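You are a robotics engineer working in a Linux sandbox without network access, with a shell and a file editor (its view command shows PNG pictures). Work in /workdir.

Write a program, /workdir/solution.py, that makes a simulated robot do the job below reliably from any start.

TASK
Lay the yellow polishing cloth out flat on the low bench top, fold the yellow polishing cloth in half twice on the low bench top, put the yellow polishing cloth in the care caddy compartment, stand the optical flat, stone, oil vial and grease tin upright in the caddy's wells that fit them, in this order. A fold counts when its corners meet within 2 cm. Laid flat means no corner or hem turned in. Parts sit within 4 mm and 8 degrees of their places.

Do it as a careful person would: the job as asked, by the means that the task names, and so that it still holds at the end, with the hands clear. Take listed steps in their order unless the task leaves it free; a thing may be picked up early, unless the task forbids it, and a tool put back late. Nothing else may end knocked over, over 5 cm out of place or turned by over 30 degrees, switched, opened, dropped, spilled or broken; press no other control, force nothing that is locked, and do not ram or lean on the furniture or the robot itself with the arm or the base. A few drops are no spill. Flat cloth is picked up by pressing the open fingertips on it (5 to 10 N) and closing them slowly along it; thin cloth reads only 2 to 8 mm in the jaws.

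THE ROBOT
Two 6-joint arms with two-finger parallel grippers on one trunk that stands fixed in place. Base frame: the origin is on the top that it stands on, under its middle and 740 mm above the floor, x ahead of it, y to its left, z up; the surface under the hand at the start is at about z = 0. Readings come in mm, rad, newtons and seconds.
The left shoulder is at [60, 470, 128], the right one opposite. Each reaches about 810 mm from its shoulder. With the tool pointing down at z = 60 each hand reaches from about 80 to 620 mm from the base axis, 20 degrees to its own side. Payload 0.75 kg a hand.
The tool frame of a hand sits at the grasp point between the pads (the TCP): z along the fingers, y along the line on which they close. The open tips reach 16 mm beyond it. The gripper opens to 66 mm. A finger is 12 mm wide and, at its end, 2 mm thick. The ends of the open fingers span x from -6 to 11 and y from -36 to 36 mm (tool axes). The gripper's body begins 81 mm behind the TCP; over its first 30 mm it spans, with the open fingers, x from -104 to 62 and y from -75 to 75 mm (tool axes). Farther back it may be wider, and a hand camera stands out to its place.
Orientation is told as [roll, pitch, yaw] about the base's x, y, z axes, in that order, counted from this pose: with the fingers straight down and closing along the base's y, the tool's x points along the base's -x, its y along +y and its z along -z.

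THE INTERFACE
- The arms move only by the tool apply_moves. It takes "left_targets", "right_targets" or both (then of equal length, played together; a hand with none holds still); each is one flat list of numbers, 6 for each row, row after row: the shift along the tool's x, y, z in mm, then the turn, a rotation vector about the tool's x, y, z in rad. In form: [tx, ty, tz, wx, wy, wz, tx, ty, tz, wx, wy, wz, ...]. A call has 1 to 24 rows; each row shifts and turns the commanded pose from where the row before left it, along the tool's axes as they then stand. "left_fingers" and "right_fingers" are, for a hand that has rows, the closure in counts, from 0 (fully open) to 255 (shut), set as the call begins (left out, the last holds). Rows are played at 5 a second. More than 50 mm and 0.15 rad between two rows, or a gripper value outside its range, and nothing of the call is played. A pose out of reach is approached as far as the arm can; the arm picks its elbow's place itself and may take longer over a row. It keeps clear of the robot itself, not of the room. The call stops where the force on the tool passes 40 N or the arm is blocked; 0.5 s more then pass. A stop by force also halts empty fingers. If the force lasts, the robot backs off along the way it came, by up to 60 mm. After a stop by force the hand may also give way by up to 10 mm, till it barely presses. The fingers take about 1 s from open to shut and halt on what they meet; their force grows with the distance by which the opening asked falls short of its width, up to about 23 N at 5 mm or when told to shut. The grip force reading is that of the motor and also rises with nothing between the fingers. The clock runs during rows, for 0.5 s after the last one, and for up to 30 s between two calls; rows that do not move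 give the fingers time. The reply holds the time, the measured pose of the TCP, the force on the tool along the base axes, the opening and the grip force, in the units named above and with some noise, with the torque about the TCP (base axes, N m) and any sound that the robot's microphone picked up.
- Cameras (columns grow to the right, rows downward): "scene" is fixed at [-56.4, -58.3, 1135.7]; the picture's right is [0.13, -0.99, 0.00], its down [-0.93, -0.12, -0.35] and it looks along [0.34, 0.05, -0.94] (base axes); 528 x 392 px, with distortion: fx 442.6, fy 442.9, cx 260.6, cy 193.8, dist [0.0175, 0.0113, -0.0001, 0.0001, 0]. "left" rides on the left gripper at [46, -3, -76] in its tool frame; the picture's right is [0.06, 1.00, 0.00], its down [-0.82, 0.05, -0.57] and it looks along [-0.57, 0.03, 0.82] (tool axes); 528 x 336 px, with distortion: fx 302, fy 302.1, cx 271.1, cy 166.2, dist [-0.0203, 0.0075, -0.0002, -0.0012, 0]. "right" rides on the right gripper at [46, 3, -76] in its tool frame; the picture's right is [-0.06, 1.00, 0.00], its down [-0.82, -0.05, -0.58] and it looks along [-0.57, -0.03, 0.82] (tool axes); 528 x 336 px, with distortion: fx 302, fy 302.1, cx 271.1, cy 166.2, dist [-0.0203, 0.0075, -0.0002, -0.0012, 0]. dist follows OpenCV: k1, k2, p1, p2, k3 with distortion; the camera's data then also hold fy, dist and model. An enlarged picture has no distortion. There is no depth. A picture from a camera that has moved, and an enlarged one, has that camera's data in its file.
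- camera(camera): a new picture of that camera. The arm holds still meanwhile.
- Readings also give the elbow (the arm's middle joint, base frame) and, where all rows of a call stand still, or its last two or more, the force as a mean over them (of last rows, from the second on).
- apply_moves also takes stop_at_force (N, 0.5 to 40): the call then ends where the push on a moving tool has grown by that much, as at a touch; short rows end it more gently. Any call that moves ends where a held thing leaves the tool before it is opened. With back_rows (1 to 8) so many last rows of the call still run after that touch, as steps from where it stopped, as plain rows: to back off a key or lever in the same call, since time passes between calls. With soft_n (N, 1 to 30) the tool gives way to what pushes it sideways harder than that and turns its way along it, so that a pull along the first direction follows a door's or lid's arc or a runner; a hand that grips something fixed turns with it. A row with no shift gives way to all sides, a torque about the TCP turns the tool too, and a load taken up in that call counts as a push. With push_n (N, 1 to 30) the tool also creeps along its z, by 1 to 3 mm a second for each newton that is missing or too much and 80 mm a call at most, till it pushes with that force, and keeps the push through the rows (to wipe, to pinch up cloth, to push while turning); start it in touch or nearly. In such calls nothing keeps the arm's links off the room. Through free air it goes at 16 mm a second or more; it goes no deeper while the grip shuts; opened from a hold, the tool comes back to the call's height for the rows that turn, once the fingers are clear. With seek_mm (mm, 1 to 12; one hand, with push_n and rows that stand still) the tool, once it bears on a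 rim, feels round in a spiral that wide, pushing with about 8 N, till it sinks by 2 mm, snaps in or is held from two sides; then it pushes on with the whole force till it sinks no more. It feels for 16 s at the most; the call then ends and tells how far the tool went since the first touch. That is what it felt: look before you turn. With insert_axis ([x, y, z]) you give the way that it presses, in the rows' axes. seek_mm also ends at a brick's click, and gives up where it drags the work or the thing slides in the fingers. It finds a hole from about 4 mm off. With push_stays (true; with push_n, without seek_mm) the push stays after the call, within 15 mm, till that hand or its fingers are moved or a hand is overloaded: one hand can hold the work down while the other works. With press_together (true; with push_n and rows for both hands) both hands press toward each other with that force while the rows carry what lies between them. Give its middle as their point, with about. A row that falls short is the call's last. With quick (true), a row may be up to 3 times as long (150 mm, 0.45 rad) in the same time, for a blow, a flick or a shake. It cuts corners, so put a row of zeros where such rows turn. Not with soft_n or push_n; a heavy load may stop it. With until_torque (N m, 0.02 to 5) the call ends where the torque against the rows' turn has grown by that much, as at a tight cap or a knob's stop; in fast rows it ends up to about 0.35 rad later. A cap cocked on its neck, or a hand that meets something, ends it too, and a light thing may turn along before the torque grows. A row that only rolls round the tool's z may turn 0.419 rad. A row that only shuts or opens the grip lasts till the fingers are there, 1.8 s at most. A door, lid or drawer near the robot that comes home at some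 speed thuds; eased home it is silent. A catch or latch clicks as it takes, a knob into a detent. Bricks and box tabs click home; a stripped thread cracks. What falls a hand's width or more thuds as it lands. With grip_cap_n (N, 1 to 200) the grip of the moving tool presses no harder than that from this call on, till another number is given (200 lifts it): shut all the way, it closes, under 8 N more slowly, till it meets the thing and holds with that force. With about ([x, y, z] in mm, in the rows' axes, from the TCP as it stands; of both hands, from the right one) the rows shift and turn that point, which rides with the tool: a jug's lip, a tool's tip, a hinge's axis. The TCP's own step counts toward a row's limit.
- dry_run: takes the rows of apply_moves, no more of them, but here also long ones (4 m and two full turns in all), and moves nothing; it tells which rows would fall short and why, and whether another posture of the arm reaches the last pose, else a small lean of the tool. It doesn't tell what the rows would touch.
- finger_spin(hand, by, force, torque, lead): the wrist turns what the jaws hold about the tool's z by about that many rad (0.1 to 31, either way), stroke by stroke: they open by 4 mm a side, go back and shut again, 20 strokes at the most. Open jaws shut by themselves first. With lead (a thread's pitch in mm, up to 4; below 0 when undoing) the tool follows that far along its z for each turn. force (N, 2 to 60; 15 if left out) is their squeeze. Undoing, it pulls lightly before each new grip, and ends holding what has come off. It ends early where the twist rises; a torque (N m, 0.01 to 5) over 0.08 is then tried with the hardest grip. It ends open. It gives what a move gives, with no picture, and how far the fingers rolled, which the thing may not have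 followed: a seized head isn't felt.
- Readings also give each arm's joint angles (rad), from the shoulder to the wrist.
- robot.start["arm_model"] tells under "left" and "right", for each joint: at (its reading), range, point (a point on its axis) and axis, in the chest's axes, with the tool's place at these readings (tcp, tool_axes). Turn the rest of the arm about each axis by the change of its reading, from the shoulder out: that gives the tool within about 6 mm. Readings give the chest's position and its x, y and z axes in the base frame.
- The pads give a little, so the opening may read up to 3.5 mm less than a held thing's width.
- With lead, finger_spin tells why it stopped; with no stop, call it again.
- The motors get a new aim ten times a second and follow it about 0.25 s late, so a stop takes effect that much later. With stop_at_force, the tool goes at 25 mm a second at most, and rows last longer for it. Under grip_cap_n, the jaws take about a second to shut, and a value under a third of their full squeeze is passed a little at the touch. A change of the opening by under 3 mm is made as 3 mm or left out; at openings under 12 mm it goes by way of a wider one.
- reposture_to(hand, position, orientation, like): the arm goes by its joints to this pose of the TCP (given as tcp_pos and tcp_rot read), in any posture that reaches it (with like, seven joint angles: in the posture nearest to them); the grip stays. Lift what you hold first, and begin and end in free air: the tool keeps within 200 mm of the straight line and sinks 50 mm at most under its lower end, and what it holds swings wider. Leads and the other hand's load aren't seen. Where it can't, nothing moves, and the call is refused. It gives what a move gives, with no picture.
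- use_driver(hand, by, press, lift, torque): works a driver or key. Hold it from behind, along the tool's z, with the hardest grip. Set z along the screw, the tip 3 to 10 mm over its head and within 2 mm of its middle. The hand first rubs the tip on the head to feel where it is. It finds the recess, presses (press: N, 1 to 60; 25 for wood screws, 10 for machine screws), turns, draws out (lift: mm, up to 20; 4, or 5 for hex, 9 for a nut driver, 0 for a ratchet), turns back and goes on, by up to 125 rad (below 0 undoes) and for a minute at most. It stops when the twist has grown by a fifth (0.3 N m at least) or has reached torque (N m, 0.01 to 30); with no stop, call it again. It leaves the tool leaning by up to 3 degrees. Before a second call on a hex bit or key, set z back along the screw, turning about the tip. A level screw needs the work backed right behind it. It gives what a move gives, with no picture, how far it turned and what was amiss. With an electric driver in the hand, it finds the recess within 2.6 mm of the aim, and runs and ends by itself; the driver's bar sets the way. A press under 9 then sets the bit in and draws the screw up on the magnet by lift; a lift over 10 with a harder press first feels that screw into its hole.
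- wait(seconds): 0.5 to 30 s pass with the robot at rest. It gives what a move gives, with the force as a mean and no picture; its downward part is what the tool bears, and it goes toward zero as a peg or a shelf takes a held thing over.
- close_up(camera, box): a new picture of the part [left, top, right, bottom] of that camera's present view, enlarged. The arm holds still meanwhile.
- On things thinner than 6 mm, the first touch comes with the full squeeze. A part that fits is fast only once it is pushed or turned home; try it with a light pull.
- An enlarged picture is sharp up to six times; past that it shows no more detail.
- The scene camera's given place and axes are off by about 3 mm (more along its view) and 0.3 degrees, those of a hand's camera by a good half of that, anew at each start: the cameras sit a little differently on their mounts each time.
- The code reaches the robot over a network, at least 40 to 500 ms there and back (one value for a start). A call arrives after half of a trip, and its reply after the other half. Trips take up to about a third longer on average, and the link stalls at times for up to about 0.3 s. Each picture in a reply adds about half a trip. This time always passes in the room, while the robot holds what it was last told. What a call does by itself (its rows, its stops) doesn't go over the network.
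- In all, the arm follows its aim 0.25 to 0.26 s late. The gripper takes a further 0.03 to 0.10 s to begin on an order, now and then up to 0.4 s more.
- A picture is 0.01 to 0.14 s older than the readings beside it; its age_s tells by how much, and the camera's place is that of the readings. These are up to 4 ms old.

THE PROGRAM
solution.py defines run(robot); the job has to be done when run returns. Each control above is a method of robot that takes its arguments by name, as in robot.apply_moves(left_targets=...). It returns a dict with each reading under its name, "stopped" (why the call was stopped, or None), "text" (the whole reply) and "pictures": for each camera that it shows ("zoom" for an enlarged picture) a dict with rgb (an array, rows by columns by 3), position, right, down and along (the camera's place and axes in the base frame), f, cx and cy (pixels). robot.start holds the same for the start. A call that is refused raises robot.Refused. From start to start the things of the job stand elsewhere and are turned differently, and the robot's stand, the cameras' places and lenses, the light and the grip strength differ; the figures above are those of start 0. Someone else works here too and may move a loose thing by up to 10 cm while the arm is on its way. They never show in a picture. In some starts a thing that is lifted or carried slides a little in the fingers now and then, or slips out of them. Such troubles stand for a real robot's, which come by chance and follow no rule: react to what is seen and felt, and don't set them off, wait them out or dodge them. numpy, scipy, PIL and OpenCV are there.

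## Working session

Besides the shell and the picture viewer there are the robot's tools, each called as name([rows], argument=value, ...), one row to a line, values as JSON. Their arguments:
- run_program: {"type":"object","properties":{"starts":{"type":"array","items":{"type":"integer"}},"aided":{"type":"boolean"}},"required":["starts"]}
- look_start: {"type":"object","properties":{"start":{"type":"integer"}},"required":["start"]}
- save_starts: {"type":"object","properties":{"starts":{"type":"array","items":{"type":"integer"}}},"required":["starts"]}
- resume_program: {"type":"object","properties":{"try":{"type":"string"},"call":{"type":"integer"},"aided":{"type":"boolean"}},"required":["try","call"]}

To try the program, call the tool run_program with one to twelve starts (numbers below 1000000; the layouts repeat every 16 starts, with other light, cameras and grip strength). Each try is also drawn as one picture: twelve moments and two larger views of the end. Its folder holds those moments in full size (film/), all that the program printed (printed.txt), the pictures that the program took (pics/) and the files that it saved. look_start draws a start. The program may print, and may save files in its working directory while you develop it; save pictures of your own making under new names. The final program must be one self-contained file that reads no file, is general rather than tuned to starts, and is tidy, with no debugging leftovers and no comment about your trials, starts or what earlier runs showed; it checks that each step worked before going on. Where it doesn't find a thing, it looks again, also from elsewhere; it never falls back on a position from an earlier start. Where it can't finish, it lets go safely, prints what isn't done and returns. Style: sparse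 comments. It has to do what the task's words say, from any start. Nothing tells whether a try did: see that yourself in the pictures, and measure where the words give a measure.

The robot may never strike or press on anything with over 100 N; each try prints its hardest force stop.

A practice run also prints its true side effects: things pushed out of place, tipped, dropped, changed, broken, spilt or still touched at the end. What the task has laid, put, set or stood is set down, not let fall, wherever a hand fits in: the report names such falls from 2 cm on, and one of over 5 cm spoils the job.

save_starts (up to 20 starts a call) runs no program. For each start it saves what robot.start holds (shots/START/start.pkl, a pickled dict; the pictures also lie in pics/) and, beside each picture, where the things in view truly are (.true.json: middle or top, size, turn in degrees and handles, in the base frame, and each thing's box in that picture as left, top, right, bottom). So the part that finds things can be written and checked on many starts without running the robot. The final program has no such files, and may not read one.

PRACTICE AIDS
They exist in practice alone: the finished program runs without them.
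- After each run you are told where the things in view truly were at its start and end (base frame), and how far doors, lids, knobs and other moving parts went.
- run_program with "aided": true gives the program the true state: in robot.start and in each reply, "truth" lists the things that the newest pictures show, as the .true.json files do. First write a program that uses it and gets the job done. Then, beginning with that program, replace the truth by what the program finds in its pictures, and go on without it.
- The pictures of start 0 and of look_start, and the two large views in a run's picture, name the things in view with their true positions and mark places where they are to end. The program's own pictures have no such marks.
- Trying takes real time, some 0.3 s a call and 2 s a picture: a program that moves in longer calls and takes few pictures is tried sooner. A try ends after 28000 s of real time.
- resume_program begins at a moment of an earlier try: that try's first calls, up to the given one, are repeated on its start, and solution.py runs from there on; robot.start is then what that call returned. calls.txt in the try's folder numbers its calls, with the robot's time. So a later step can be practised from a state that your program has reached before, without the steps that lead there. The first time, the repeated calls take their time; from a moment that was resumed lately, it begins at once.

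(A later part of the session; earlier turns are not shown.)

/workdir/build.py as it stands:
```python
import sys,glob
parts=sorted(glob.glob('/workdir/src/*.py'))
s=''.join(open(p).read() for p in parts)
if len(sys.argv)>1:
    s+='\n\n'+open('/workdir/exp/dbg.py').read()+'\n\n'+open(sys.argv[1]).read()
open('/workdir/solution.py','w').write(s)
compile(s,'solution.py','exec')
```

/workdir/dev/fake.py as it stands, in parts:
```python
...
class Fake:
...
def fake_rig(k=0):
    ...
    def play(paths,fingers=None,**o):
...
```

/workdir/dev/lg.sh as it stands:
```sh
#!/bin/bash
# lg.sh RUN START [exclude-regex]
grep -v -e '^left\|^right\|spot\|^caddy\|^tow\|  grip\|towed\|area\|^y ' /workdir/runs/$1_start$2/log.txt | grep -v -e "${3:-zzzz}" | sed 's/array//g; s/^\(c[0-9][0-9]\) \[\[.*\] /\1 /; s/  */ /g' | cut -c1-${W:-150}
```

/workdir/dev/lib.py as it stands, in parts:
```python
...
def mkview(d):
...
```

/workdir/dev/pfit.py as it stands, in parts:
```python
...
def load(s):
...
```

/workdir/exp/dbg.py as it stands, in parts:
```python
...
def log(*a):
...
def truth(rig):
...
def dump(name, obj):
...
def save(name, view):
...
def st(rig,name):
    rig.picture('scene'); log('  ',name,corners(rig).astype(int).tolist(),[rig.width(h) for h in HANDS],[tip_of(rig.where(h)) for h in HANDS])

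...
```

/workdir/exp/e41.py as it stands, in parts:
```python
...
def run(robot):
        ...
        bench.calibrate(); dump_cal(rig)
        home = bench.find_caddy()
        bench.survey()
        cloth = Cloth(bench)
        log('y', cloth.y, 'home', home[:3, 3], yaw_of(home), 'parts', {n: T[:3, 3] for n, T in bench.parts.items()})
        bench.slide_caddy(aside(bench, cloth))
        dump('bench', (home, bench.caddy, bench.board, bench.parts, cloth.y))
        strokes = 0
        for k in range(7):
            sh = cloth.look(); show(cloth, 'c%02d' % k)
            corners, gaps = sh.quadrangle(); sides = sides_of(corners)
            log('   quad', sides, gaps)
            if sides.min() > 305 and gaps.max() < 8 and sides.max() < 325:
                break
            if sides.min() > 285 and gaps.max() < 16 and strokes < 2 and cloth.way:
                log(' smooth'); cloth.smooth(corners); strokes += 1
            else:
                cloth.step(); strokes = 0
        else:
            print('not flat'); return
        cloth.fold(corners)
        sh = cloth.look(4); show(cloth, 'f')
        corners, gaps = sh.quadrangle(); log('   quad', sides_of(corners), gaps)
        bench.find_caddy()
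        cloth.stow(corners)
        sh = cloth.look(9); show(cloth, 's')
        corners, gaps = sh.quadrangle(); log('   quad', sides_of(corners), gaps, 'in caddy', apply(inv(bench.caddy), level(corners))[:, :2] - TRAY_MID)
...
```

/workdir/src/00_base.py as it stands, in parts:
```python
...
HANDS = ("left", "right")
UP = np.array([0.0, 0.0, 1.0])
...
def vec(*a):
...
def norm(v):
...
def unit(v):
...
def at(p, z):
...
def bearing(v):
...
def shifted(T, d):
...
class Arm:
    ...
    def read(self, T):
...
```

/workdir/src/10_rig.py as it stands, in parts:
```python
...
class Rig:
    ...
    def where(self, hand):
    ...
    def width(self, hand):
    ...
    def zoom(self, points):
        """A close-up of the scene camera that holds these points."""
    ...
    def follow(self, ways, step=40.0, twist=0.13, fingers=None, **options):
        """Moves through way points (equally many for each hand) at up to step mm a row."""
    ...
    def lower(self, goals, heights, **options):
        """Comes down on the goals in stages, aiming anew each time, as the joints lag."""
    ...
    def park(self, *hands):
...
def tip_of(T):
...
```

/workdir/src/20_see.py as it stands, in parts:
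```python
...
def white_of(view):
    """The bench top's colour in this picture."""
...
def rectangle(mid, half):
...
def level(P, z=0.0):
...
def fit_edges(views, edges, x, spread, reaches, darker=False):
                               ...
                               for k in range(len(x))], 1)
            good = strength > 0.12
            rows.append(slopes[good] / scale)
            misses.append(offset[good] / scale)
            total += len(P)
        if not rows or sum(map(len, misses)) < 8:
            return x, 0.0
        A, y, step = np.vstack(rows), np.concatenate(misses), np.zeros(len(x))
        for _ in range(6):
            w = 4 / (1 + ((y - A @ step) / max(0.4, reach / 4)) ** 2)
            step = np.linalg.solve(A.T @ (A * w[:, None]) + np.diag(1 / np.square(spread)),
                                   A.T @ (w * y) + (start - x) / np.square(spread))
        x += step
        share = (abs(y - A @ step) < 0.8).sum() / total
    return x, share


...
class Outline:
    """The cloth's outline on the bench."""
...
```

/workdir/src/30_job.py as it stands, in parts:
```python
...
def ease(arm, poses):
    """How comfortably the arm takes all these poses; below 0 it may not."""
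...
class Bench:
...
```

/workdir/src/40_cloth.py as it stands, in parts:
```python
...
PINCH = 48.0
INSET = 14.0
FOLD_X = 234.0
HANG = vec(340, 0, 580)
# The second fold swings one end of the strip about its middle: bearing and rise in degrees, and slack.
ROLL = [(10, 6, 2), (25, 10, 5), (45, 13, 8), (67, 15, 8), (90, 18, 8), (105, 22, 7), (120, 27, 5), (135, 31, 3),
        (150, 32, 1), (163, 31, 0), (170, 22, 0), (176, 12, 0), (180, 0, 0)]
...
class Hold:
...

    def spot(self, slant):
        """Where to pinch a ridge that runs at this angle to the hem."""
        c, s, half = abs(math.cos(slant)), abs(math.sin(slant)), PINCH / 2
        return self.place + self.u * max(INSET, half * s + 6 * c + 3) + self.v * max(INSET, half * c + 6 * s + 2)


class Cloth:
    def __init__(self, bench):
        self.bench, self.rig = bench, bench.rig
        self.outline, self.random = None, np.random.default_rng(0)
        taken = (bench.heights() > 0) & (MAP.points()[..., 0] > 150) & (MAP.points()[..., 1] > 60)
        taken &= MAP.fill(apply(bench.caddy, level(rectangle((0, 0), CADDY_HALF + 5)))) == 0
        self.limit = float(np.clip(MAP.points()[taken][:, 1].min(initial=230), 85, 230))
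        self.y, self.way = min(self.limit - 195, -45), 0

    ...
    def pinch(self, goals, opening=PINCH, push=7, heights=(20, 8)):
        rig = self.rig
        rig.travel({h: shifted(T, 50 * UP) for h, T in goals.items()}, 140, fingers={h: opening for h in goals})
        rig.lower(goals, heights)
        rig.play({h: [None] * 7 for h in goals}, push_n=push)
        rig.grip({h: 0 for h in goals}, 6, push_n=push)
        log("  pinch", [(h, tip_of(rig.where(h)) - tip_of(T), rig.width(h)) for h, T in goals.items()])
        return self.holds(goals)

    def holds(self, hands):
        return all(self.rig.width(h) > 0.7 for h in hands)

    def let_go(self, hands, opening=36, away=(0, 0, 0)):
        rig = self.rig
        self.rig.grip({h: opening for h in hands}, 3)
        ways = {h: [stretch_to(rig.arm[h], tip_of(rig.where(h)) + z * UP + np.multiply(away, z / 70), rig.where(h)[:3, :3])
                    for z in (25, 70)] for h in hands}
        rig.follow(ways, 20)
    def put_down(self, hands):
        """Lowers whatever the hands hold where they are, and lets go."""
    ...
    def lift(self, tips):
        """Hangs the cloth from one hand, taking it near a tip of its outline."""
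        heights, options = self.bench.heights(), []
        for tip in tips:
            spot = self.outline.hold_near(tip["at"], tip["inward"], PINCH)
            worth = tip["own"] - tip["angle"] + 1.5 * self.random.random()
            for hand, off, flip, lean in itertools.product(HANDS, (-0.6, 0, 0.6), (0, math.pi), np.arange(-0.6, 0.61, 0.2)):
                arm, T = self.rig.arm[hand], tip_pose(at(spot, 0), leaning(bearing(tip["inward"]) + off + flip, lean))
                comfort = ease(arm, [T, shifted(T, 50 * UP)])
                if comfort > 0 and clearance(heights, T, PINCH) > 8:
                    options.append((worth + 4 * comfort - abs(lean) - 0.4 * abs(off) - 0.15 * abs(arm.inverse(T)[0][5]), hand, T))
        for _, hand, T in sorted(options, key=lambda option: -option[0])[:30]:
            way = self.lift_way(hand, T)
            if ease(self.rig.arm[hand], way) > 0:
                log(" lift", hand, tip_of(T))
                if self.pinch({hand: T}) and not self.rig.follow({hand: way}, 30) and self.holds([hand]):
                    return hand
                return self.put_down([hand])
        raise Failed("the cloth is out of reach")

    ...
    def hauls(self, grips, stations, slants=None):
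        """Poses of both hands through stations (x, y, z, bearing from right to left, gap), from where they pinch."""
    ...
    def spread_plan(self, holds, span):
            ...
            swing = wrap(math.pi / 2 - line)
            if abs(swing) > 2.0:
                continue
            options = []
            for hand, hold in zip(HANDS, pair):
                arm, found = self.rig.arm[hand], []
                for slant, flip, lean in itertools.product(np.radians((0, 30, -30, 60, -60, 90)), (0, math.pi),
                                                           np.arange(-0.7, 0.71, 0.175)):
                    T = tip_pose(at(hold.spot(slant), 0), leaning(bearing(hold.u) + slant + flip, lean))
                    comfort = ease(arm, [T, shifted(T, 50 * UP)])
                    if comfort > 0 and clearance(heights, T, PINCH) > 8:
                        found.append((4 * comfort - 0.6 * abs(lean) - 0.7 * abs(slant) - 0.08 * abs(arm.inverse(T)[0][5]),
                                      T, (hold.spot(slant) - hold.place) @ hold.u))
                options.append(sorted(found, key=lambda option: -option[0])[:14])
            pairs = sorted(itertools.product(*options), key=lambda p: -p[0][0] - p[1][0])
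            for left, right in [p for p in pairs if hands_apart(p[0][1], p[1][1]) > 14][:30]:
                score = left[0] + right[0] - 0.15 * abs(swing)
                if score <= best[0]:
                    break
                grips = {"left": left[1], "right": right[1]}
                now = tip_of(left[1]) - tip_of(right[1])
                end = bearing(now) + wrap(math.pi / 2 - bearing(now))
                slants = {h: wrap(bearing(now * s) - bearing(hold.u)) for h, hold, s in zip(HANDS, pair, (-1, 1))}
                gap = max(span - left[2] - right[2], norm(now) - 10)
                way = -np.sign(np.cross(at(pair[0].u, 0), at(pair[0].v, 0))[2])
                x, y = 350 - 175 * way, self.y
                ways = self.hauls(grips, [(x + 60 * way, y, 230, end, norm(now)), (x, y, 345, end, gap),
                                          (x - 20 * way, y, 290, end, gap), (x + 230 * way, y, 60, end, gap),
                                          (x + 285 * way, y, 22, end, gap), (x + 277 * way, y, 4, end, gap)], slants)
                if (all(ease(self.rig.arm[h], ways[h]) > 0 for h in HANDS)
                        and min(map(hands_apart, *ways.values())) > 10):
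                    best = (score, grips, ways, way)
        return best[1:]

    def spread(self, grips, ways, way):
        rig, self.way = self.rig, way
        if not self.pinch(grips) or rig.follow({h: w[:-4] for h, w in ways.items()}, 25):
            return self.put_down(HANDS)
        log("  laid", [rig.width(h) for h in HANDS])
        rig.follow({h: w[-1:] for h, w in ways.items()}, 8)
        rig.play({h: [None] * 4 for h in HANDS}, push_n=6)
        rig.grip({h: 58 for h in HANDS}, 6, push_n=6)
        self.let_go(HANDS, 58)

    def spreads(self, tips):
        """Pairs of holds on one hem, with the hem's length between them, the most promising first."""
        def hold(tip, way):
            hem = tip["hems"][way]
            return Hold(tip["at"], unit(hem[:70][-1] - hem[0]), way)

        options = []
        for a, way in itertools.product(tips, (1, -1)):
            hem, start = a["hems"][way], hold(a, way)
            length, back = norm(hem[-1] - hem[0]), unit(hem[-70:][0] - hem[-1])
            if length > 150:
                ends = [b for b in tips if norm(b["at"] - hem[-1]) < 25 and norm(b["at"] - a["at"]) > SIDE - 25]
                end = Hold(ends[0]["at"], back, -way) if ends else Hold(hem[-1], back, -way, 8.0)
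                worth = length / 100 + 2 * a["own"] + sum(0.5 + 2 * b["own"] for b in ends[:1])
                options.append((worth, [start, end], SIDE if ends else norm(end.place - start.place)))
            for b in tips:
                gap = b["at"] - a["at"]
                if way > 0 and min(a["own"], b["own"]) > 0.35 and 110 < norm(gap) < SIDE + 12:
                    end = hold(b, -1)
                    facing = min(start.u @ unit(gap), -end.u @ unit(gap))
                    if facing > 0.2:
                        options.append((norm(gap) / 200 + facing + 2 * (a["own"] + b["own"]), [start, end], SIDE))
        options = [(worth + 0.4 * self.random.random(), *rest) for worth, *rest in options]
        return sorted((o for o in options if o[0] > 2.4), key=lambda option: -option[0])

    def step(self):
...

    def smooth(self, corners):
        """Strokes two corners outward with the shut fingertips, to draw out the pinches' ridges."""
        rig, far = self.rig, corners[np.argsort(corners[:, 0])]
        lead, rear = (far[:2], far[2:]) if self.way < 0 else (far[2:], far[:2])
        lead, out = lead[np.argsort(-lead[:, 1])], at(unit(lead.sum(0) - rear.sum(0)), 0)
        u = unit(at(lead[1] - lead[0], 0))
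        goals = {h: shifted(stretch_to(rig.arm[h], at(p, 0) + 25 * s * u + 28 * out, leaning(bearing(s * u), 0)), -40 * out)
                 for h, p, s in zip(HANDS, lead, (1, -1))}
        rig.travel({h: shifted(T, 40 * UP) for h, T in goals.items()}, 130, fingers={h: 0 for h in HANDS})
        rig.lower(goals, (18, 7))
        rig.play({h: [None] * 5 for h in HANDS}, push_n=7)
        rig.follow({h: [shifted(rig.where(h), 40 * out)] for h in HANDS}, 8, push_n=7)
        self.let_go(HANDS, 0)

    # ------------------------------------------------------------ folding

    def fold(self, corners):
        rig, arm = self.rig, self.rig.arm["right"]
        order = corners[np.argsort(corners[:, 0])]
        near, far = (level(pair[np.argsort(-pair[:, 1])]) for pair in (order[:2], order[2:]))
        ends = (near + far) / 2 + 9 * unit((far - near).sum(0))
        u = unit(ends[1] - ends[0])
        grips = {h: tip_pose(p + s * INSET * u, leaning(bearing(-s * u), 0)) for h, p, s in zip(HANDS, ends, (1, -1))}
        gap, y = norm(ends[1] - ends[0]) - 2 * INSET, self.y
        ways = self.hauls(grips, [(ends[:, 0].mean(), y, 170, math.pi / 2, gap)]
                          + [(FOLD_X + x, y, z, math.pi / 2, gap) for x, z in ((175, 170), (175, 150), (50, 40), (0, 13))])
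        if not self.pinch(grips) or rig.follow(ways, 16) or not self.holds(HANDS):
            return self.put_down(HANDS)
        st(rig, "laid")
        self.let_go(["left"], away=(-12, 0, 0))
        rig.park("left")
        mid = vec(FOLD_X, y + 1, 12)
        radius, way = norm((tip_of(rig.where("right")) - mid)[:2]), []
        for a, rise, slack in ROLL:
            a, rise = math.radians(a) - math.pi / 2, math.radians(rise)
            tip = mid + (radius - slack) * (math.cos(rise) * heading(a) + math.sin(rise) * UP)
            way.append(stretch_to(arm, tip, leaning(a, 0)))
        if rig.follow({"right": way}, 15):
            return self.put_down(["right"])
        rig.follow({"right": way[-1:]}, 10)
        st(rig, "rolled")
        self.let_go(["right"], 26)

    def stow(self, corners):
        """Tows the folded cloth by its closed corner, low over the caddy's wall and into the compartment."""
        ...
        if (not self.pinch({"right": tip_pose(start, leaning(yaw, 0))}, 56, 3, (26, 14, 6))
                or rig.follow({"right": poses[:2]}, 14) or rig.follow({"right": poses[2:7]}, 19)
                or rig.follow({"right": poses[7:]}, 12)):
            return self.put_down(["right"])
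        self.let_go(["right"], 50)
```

View /workdir/dev/m.png

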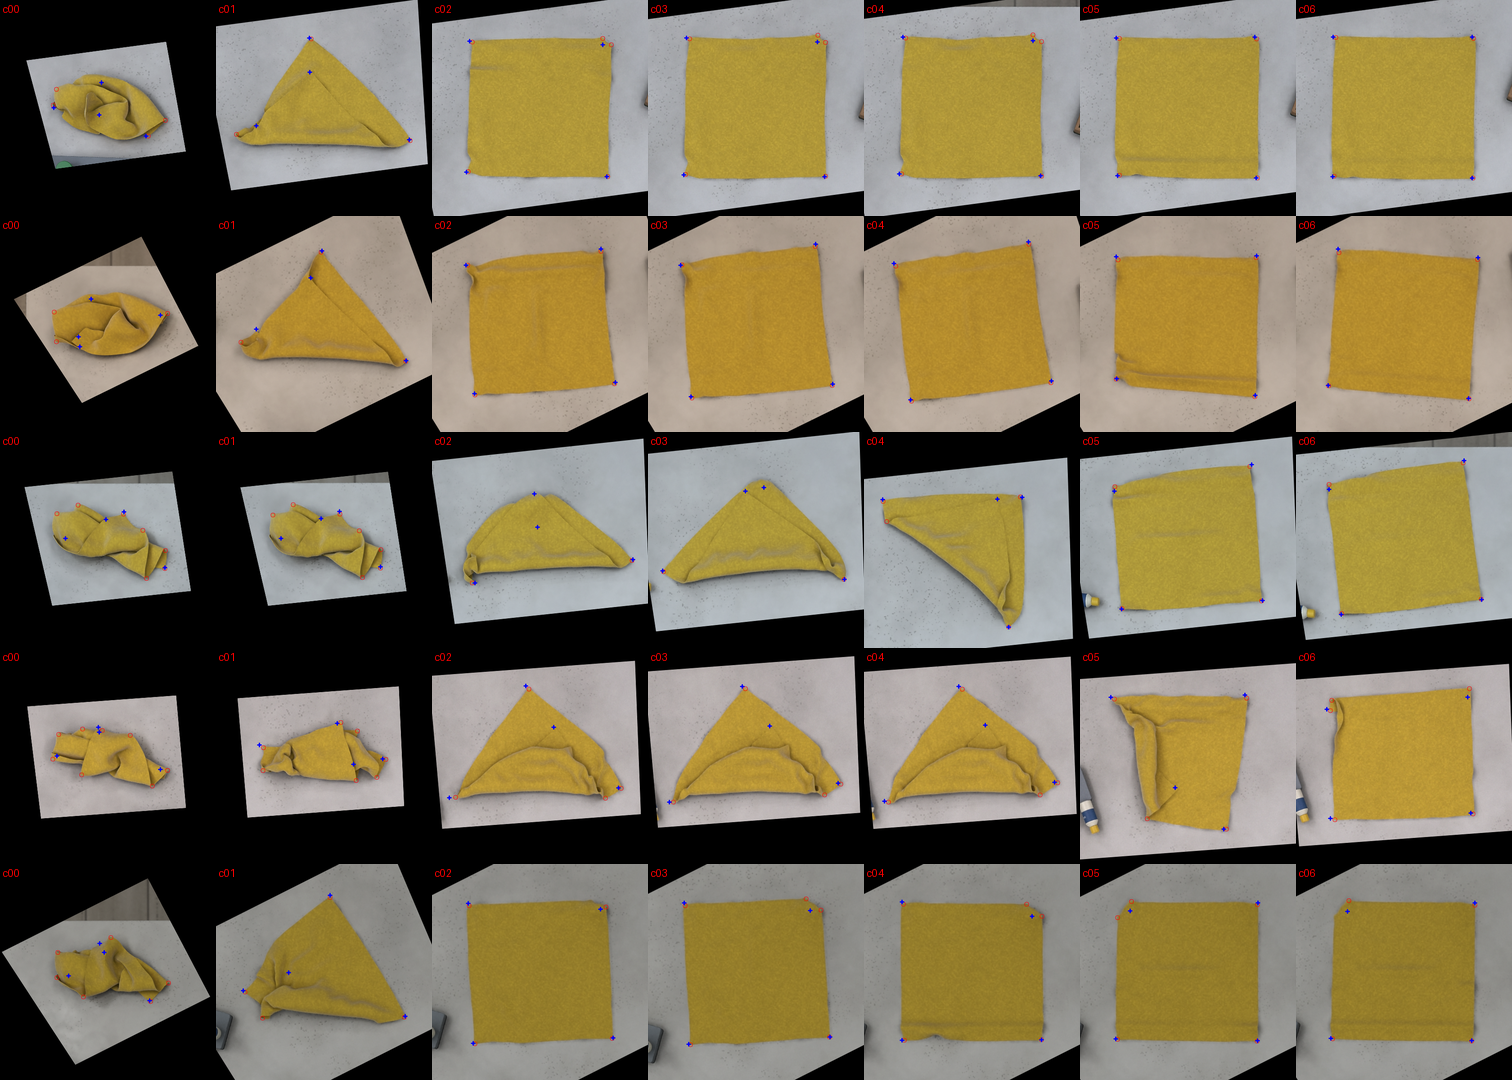

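```bash
cd /workdir
grep -h "^c06\|^c05" runs/057_start0/log.txt | cut -c1-200; grep pinch runs/057_start0/log.txt | tail -3 | sed 's/array//g'; ls runs/057_start0/pics | tail -12 | tr '\n' ' '; ls runs/057_start0/pics/*scene.png | tail -5; python3 - <<'E'
import cv2,glob,numpy as np
d='/workdir/runs/057_start0/'
S=sorted(glob.glob(d+'pics/*scene.png'))
ims=[cv2.resize(cv2.imread(f)[60:300,150:390],(480,480),interpolation=cv2.INTER_CUBIC) for f in S[-5:-3]]
ims+=[cv2.resize(cv2.imread(d+n)[120:360,120:360],(480,480),interpolation=cv2.INTER_CUBIC) for n in ('f.png','s.png')]
cv2.imwrite('/workdir/dev/m.png',np.vstack([np.hstack(ims[:2]),np.hstack(ims[2:])]))
E
```

```text
c05 [[518, 116, 1], [520, -192, 1], [207, -195, 2], [212, 113, 7]] sides [308.  313.  308.1 306.1] 0.98 top 11.0
c05 area 97042 t 309.5 call 162
c06 [[487, 115, 1], [487, -194, 1], [173, -194, 2], [176, 116, 8]] sides [309.  314.  310.1 311.1] 1.0 top 8.0
c06 area 98294 t 335.6 call 176
  pinch [('left', ([-1. , -2.7, -0.9]), 3.2), ('right', ([ 0.7,  0.9, -0.1]), 2.8)]
  pinch [('left', ([ 1.6, -1.1, -0.9]), 3.0), ('right', ([ 0.3,  3.5, -0. ]), 2.8)]
  pinch [('right', ([-4.8,  2.7, -1.8]), 3.0)]
232_scene.json 232_scene.png 233_zoom.json 233_zoom.png 234_scene.json 234_scene.png 235_zoom.json 235_zoom.png 255_scene.json 255_scene.png 256_zoom.json 256_zoom.png runs/057_start0/pics/217_scene.png
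runs/057_start0/pics/226_scene.png
runs/057_start0/pics/232_scene.png
runs/057_start0/pics/234_scene.png
runs/057_start0/pics/255_scene.png
```

View /workdir/dev/m.png

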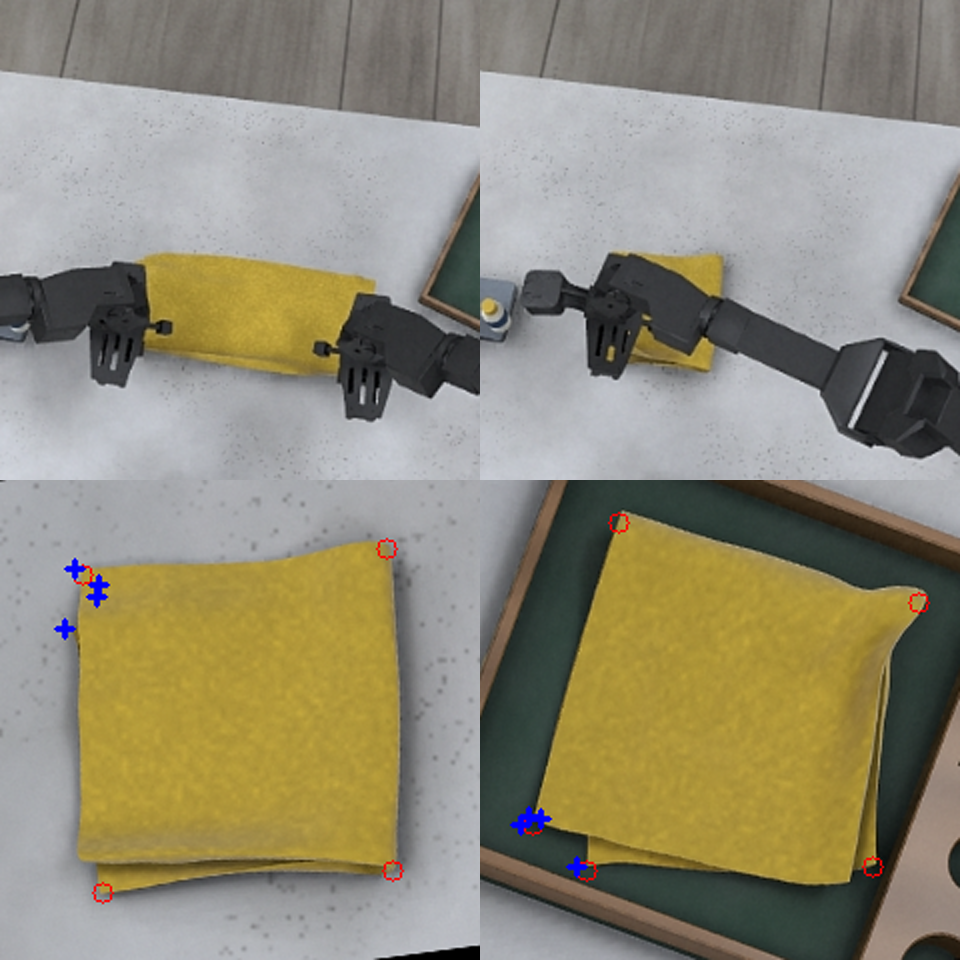

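```bash
cd /workdir && for r in 045 050 051 052 053; do echo == $r; sed 's/array//g; s/  */ /g' runs/${r}_start0/log.txt | grep -v area | cut -c1-190 | tail -9; done; cat exp/e32.py | head -60
```

```text
== 045
{'b1': 9, 'x': 228, 'y': -40, 'flip': 0, 'phi': 0.6, 'slack': 10, 'short': 0, 'z': 13, 'end': 0}
 shut [[213, -161, 1], [216, 158, 1], [492, 158, 1], [488, -152, 1]] [3.2, 2.8] [([355.5, 136. , -0.4]), ([ 352.4, -140.6, 1.2])]
 laid [[368, -199, 2], [369, 119, 1], [374, 121, 3], [374, -192, 2]] [2.8, 2.8] [([231.5, 102.7, 8.4]), ([ 232.9, -182.6, 9.9])]
 left [[368, -199, 2], [369, 118, 1], [374, 120, 2], [374, -192, 2]] [35.8, 2.8] [([200.5, 717.8, 230.6]), ([ 231.6, -182.1, 10.3])]
O [228. -38.8 0. ] 143.3351156945196
 arc [[366, 124, 8], [346, 137, 1], [349, 140, 3], [360, 124, 7]] [35.8, 2.8] [([200.4, 717.9, 232.6]), ([224. , 104.6, 20. ])]
FAILED the right hand cannot reach [202. 105. 82.]
== 050
{'shift': 6, 'z': 12, 'arc': [[(10, 6, 2), (25, 10, 5), (45, 13, 8), (67, 15, 8), (90, 18, 8), (105, 22, 7), (120, 27, 5), (135, 31, 3), (150, 32, 1)], [(163, 31, 0)], [(170, 22, 0), (176, 1
 arc [[403, 76, 1], [369, 118, 1], [374, 120, 2], [396, 78, 1]] [35.8, 2.8] [([200.5, 717.8, 232.5]), ([290.3, 74.2, 78.7])]
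 arc [[378, 111, 6], [365, 122, 1], [366, 126, 2], [372, 109, 6]] [35.8, 2.8] [([200.6, 717.8, 232.7]), ([265.9, 87.5, 86.9])]
 arc [[368, 141, 1], [365, 123, 1], [367, 128, 2], [361, 140, 1]] [35.8, 2.8] [([200.6, 717.8, 233.1]), ([235.8, 117.6, 33. ])]
c2 [[368, 140, 1], [365, 123, 1], [367, 128, 2], [360, 140, 1]] sides [17.3 5.5 13.9 8. ] 0.26 top 23.0
rect [294. 59. 164. 163.9 0. ]
== 051
{'inset': 22, 'open': 62, 'push': 3, 'pref': -0.8, 'H': 260, 'start': 130}
caddy [ 402.9 -462.2] 160.52659176903916 0.8225806451612904
c1 [[368, 140, 1], [365, 123, 1], [367, 128, 2], [360, 140, 1]] sides [17.3 5.5 13.9 8. ] 0.26 top 23.0
rect [294. 59. 164. 163.9 0. ]
[214.5 -20.2 0. ] [0.7 0.7 0. ] 1.6516945094372493
 shut [[350, 144, 2], [355, 125, 1], [357, 130, 2], [345, 143, 1]] [35.8, 6.4] [([200.3, 717.6, 235.4]), ([225.7, -3.3, 1.1])]
way [ 0.4 -0.9 0. ] 0.7864783945485714 2.016319399977114
FAILED the right hand cannot reach [279. 44. 162.]
== 052
rect [294. 59. 164. 163.9 0. ]
[214.6 -20.2 0. ] [0.7 0.7 0. ] 1.6637638347050212
 shut [[352, 140, 2], [357, 122, 1], [360, 127, 2], [347, 140, 1]] [35.8, 4.6] [([200.4, 717.5, 235.5]), ([227.9, -4.1, 0. ])]
way [ 0.4 -0.9 0. ] 0.7871202455587372 2.016305378135376
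 up [[349, 4, 105], [351, -22, 94], [345, -18, 98], [346, 7, 104]] [35.8, 4.4] [([200.3, 717.5, 235.7]), ([302.1, -75.9, 245.4])]
 over [[311, -249, 115], [336, -256, 104], [329, -260, 109], [306, -250, 113]] [35.8, 4.4] [([201.9, 720.9, 234.1]), ([ 361.8, -312.4, 260.6])]
 laid [[340, -360, 6], [353, -364, 6], [353, -359, 8], [333, -371, 6]] [35.8, 4.4] [([201.9, 721. , 235.6]), ([ 451.6, -509. , 15.1])]
c2 [[339, -360, 6], [353, -364, 6], [352, -359, 8], [332, -371, 6]] sides [14.6 5.5 23.4 13. ] 0.2 top 45.0
rect [ 404.6 -449.2 157.1 169.2 78.9]
== 053
[214.6 -20.2 0. ] [0.7 0.7 0. ] 1.6637638347050212
 shut [[356, 140, 2], [358, 122, 1], [360, 127, 2], [349, 139, 1]] [35.8, 3.2] [([200.3, 717.6, 235.3]), ([231.3, -12. , -0.6])]
way [ 0.4 -0.9 0. ] 0.7871202455587372 2.0163058073215416
 up [[318, 104, 2], [318, 86, 1], [321, 90, 2], [312, 104, 1]] [35.8, 3.2] [([200.3, 717.6, 235.4]), ([199.4, -28.1, 63. ])]
 over [[267, -87, 2], [283, -95, 1], [281, -90, 2], [264, -93, 1]] [35.8, 2.6] [([200.4, 717.4, 235.9]), ([ 330.9, -255.8, 60.1])]
 in [[352, -303, 7], [371, -303, 6], [369, -303, 7], [351, -306, 6]] [35.8, 2.6] [([200.4, 717.4, 236. ]), ([ 431.6, -465.3, 66.9])]
 laid [[367, -344, 8], [384, -342, 6], [382, -342, 7], [365, -347, 7]] [35.8, 2.6] [([200.4, 717.4, 236.1]), ([ 460.9, -518.5, 7.7])]
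c2 [[367, -344, 8], [384, -341, 6], [382, -342, 7], [365, -347, 7]] sides [17.4 2.4 17.7 3.7] 0.26 top 29.0
rect [ 422. -447. 166.3 167.7 71.8]
def quad(sh):
    return sorted([t['at'] for t in sh.tips()],key=lambda p:-p[0])
def run(robot):
    rig=Rig(robot); restore(rig,'009_start0')
    bench=Bench(rig); cloth=Cloth(bench,170)
    V=variant(); h='right'
    shot=lambda n:save(n,rig.zoom(level(vec(290,0)+rectangle((0,0),190))))
    try:
        sh=cloth.look(); P=quad(sh)
        a,b=sorted(P[:2],key=lambda p:-p[1]); c,d=sorted(P[-2:],key=lambda p:-p[1])
        l,r=(a+c)/2+(V['b1'],0),(b+d)/2+(V['b1'],0); u=unit(at(r-l,0)); l,r=at(l,0),at(r,0)
        goals={'left':tip_pose(l+14*u,leaning(bearing(-u),0)),'right':tip_pose(r-14*u,leaning(bearing(u)+V['flip']*math.pi,0))}
        rig.travel({h: shifted(T, 45 * UP) for h, T in goals.items()}, 100, fingers={h: 48 for h in goals})
        rig.lower(goals,(20,8))
        rig.play({h:[None]*8 for h in HANDS},push_n=7); rig.grip({h:0 for h in HANDS},6,push_n=7); st(rig,'shut')
        tips={h:tip_of(T) for h,T in goals.items()}; mid=sum(tips.values())/2; way=np.cross(u,UP)*np.sign(-np.cross(u,UP)[0])
        dy=vec(0,V['y']-mid[1],0); mid=mid+dy
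        def go(places,step=15): rig.follow({h:[shifted(T,s*way+z*UP+dy*(z!=60)) for s,z in places] for h,T in goals.items()},step)
        end=mid[0]-V['x']
        go([(0,60),(0,170),(end-175,170)],20); go([(end-175,150),(end-50,40),(end,V['z'])]); st(rig,'laid')
        cloth.let_go(['left'],way*15); rig.park('left'); st(rig,'left'); shot('p0')
        W=rig.where(h); A=tip_of(W); O=at(mid+end*way,0); e=unit(at(A-O,0)); R0=norm(at(A-O,0)); n=-way; yaw0=bearing(-W[:3,0]); sg=np.cross(e,n)[2]; phi=V['phi']; log('O',O,R0)
        def P(t):
            r=R0-V['slack']*math.sin(min(t,math.pi-t,1)*math.pi/2)-V['short']*t/math.pi
            p=O+r*(math.cos(t)*e+math.sin(t)*(math.cos(phi)*n+math.sin(phi)*UP))+UP*V['z']+n*V['end']*t/math.pi
            return stretch_to(rig.arm[h],p,leaning(yaw0+sg*t,0))
        for k in (0,):
            rig.follow({h:[P(t) for t in np.linspace(0,1,17)[1:]*math.pi]},15)
            st(rig,'arc'); shot('p%d'%(k+1))
        rig.grip({h:26},3)
        W=rig.where(h); rig.follow({h:[rig.within_reach(h,T) for T in (shifted(W,25*UP-12*n),shifted(W,70*UP-30*n))]},15)
        rect(cloth,'c2'); shot('p5')
        rig.travel({h:pose(O+vec(40,-90,40),leaning(1.9,0.5))},fingers={h:66}); rig.picture(h); save('p6',rig.picture(h).rgb[::-1,::-1]); rig.park()
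    except Failed as e: log('FAILED',e)
```

```bash
cd /workdir && python3 - <<'E'
s=open('src/40_cloth.py').read()
s=s.replace('''        log("  pinch", [(h, tip_of(rig.where(h)) - tip_of(T), rig.width(h)) for h, T in goals.items()])
        return self.holds(goals)
''','''        log("  pinch", [(h, tip_of(rig.where(h)) - tip_of(T), rig.width(h)) for h, T in goals.items()])
        self.ease_off(goals)
        return self.holds(goals)

    def ease_off(self, hands):
        """Lifts the hands off the bench, into which they are still aimed after a push."""
        rig = self.rig
        for _ in range(2):
            if min(tip_of(rig.where(h))[2] for h in hands) < 8:
                rig.follow({h: [shifted(rig.where(h), 26 * UP)] for h in hands}, 13)
''')
a=s.index('                x, y = 350 - 175 * way'); b=s.index('                if (all(ease(self.rig.arm[h], ways[h])')
s=s[:a]+'''                x = 350 - 205 * way
                ways = self.hauls(grips, [(x + 90 * way, self.y, 240, end, norm(now))]
                                  + [(x + s * way, self.y, z, end, gap) for s, z in LAY], slants)
'''+s[b:]
s=s.replace("HANG = vec(340, 0, 580)\n","HANG = vec(340, 0, 580)\nLAY = [(0, 345), (10, 305), (70, 262), (250, 70), (315, 22), (307, 4)]\n")
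a=s.index('    def spread(self'); b=s.index('    def spreads(self')
s=s[:a]+'''    def spread(self, grips, ways, way):
        rig = self.rig
        if not self.pinch(grips) or rig.follow({h: w[1:13] for h, w in ways.items()}, 25) or not self.holds(HANDS):
            return self.put_down(HANDS)
        st(rig, "hung")
        if rig.follow({h: w[13:-4] for h, w in ways.items()}, 25):
            return self.put_down(HANDS)
        st(rig, "down")
        rig.follow({h: w[-1:] for h, w in ways.items()}, 8)
        rig.play({h: [None] * 4 for h in HANDS}, push_n=6)
        stroke = {h: [shifted(rig.where(h), (s * way, 0, 0)) for s in (0, 0, 3, 7, 12, 17, 22, 28, 34, 40)] for h in HANDS}
        rig.play(stroke, {h: 58 for h in HANDS}, push_n=6)
        self.ease_off(HANDS)
        self.let_go(HANDS, 58)

'''+s[b:]
s=s.replace('''        if not self.pinch(grips) or rig.follow(ways, 16) or not self.holds(HANDS):
            return self.put_down(HANDS)
        st(rig, "laid")
        self.let_go(["left"], away=(-12, 0, 0))
        rig.park("left")
''','''        if (not self.pinch(grips) or rig.follow({h: w[1:13] for h, w in ways.items()}, 16) or st(rig, "hung")
                or rig.follow({h: w[13:] for h, w in ways.items()}, 16) or not self.holds(HANDS)):
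            return self.put_down(HANDS)
        st(rig, "laid")
        self.let_go(["left"], away=(-12, 0, 0))
        rig.park("left")
        st(rig, "left")
        dbg_zoom(rig, "strip", (300, y), 200)
''')
s=s.replace('''                or rig.follow({"right": poses[:2]}, 14) or''','''                or st(rig, "shut") or rig.follow({"right": poses[:2]}, 14) or''')
s=s.replace('''                or rig.follow({"right": poses[7:]}, 12)):''','''                or st(rig, "over") or rig.follow({"right": poses[7:]}, 12)):''')
open('src/40_cloth.py','w').write(s)
s=open('exp/dbg.py').read()
s+='''
def dbg_zoom(rig, name, mid, half):
    v = rig.zoom(level(vec(*mid) + rectangle((0, 0), half))); save(name, v); dump(name, (v.__dict__, rig.white, truth(rig)))
'''
s=s.replace("[rig.width(h) for h in HANDS],[tip_of(rig.where(h)) for h in HANDS])","[rig.width(h) for h in HANDS],[tip_of(rig.where(h)).round().astype(int).tolist() for h in HANDS])")
open('exp/dbg.py','w').write(s)
s=open('exp/e41.py').read()
s=s.replace('''sides.min() > 305 and gaps.max() < 8 and''','''sides.min() > 304 and gaps.max() < 8.5 and''')
s=s.replace('''            if sides.min() > 285 and gaps.max() < 16 and strokes < 2 and cloth.way:
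                log(' smooth'); cloth.smooth(corners); strokes += 1
            else:
                cloth.step(); strokes = 0
''','''            cloth.step()
''').replace("range(7)","range(6)")
open('exp/e42.py','w').write(s)
E
python3 build.py exp/e42.py && cd dev && python3 - <<'E' 2>&1 | cut -c1-200
from fake import *
import lib
for s,k in ((0,1),(0,2),(3,1),(4,3),(4,4),(6,2),(9,1),(9,4)):
    rig=fake_rig(s); rig.white=rig.scene.white=white_of(rig.scene)
    b=Bench(rig); home,b.caddy,b.board,b.parts,y=pickle.load(open(f'/workdir/runs/057_start{s}/bench.pkl','rb')); c=Cloth(b)
    d,w,tr=pickle.load(open(f'/workdir/runs/057_start{s}/c{k:02d}.pkl','rb')); c.outline=Outline(mkview(d))
    c.spread=lambda g,w,way: print(s,k,'spread',{h:(tip_of(T).round(),round(bearing(-T[:3,0]),2),round(math.acos(-T[2,2]),2)) for h,T in g.items()},way,len(w['left']),tip_of(w['left'][12]),[round(math.acos(-w[h][-1][2,2]),2) for h in HANDS])
    c.shake_out=lambda t: print(s,k,'shake')
    c.step()
E
```

```text
0 1 spread {'left': (array([432.,   5.,   0.]), 0.89, 0.52), 'right': (array([ 231., -191.,    0.]), 0.63, 0.0)} 1.0 33 [145.   97.5 345. ] [0.0, 0.0]
0 2 spread {'left': (array([224., 102.,   0.]), -1.73, 0.0), 'right': (array([ 212., -171.,    0.]), 1.76, 0.0)} -1.0 33 [555.   97.5 345. ] [0.0, 0.0]
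3 1 spread {'left': (array([440., -28.,   0.]), -1.77, 0.53), 'right': (array([ 229., -188.,    0.]), 0.55, 0.0)} 1.0 33 [145.   94.4 345. ] [0.0, 0.0]
4 3 spread {'left': (array([232.,  95.,   0.]), -0.7, 0.0), 'right': (array([406., -83.,   0.]), 2.17, 0.0)} 1.0 33 [145.    82.82 345.  ] [0.0, 0.0]
4 4 spread {'left': (array([447.,  80.,   0.]), -1.4, 0.0), 'right': (array([ 455., -190.,    0.]), 1.5, 0.0)} 1.0 33 [145.   97.5 345. ] [0.0, 0.0]
6 2 spread {'left': (array([238.,  57.,   0.]), -0.45, 0.0), 'right': (array([452., -88.,   0.]), -0.67, 0.0)} 1.0 33 [145.   59.5 345. ] [0.02, 0.0]
9 1 spread {'left': (array([472., -34.,   0.]), -1.45, 0.53), 'right': (array([ 243., -169.,    0.]), 0.35, 0.0)} 1.0 33 [145.    91.11 345.  ] [0.0, 0.0]
9 4 spread {'left': (array([494.,  78.,   0.]), -0.06, 0.18), 'right': (array([224.,  77.,   0.]), 0.15, 0.0)} -1.0 33 [555.   97.5 345. ] [0.0, 0.0]
```

```bash
cd /workdir && for s in 4 6; do dev/lg.sh 057 $s 'quad\|catch\|caught\|draw' | head -24; done; grep -h pinch runs/056_start{1,4}/log.txt | sed 's/array//g' | grep ' 0\.[0-9])' 
```

```text
c00 0.22 top 61.0
 lift left [492. 477.2 0. ]
 pinch [('left', ([-0.3, -0.3, -2.8]), 0.0)]
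c01 0.23 top 61.0
 lift left [488.1 475.2 0. ]
 pinch [('left', ([-1.3, 1.2, -2.8]), 1.6)]
c02 0.46 top 43.0
 pair 2.6 [ 244.9 -258.6] [ 358.4 -128.9] 172 False
 lift right [ 255.5 -221.8 0. ]
 pinch [('right', ([-2.5, 3.3, -0.5]), 2.4)]
c03 0.54 top 30.0
 pair 5.1 [238.4 124.3] [435.2 -80. ] 284 True
 pinch [('left', ([ 2.5, -1.3, -1.4]), 4.2), ('right', ([ 0.3, 1.2, -0.8]), 3.0)]
 laid [2.8, 3.0]
c04 0.55 top 31.0
 pair 6.1 [ 480.3 -206.4] [469.8 98.5] 313 True
 pinch [('left', ([-1.1, -4.5, -1.3]), 3.4), ('right', ([ 1.5, 2.7, -1.4]), 3.1)]
 laid [2.8, 2.8]
c05 0.95 top 16.0
 smooth
SHORT left [490.9 92.8 85.6] [492.3 100.2 56.2] call 185 []
c06 0.97 top 16.0
 smooth
c00 0.21 top 52.0
 lift left [461.4 405.3 0. ]
 pinch [('left', ([ 0.5, -1. , -0.9]), 6.7)]
SHORT right [ 204.4 -721.7 250. ] [ 230.2 -714.4 229.1] call 91 []
c01 0.24 top 55.0
 lift right [ 249.6 -202.6 0. ]
 pinch [('right', ([ 2.1, 3. , -0.1]), 10.1)]
c02 0.53 top 45.0
 pair 5.6 [237. 86.1] [478.8 -76.6] 313 True
 pinch [('left', ([ 2.4, 0.3, -1.7]), 5.2), ('right', ([ 6.4, 4.4, -2.5]), 0.0)]
c03 0.54 top 45.0
 pair 5.3 [475.8 -73.6] [223.2 86.3] 313 True
 pinch [('left', ([ 3.9, 0.8, -2.2]), 1.7), ('right', ([ 4.8, 7.5, -2.4]), 0.0)]
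SHORT right [454.8 -77.7 83.5] [450.8 -82.6 54. ] call 145 []
c04 0.55 top 44.0
 pair 4.6 [473.6 -74.5] [264.6 75.4] 257 True
 pinch [('left', ([ 1.8, -0.9, -1.5]), 4.3), ('right', ([ 2.9, 7.8, -1.9]), 2.3)]
 laid [3.8, 2.3]
c05 0.69 top 40.0
 pair 4.1 [ 480.4 -209.7] [478.2 84.8] 313 True
 pinch [('left', ([ 2.3, -1.6, -2.3]), 2.6), ('right', ([ 0.3, 4.1, -3. ]), 2.6)]
 laid [2.0, 2.6]
c06 0.88 top 17.0
 pair 6.5 [ 198.4 -246.1] [185.8 61.4] 313 True
  pinch [('left', ([-0.3,  1.6, -2.8]), 0.0)]
  pinch [('left', ([ 1.9, -0.4, -0.6]), 1.4), ('right', ([11.1,  1.2,  1.4]), 0.0)]
```

```bash
cd /workdir && python3 - <<'E'
s=open('src/40_cloth.py').read()
s=s.replace('''        rig.lower(goals, heights)
        rig.play({h: [None] * 7 for h in goals}, push_n=push)
''','''        # Pressing makes the soft arm creep away from its shoulder.
        rig.lower({h: shifted(T, 2.5 * unit(at(rig.arm[h].shoulder - T[:3, 3], 0))) for h, T in goals.items()}, heights)
        rig.play({h: [None] * 7 for h in goals}, push_n=push)
''')
s=s.replace('''        self.ease_off(goals)
        return self.holds(goals)
''','''        self.ease_off(goals)
        self.margin = 0.0 if self.holds(goals) else (self.margin + 4) % 16
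        return self.holds(goals)
''')
s=s.replace("self.y, self.way = min(self.limit - 195, -45), 0","self.y, self.margin = min(self.limit - 195, -45), 0.0")
s=s.replace('''    def spot(self, slant):''','''    def spot(self, slant, margin):''')
s=s.replace('''        return self.place + self.u * max(INSET, half * s + 6 * c + 3) + self.v * max(INSET, half * c + 6 * s + 2)''','''        return (self.place + self.u * (margin + max(INSET, half * s + 6 * c + 3))
                + self.v * (margin + max(INSET, half * c + 6 * s + 3)))''')
s=s.replace("hold.spot(slant)","hold.spot(slant, self.margin)")
s=s.replace('tip["inward"], PINCH)','tip["inward"], PINCH + 2 * self.margin)')
a=s.index('    def smooth('); b=s.index('    # ------------------------------------------------------------ folding')
open('dev/old_smooth.txt','w').write(s[a:b])
s=s[:a]+s[b:]
open('src/40_cloth.py','w').write(s)
E
python3 build.py exp/e42.py
```

```text
(no output)
```

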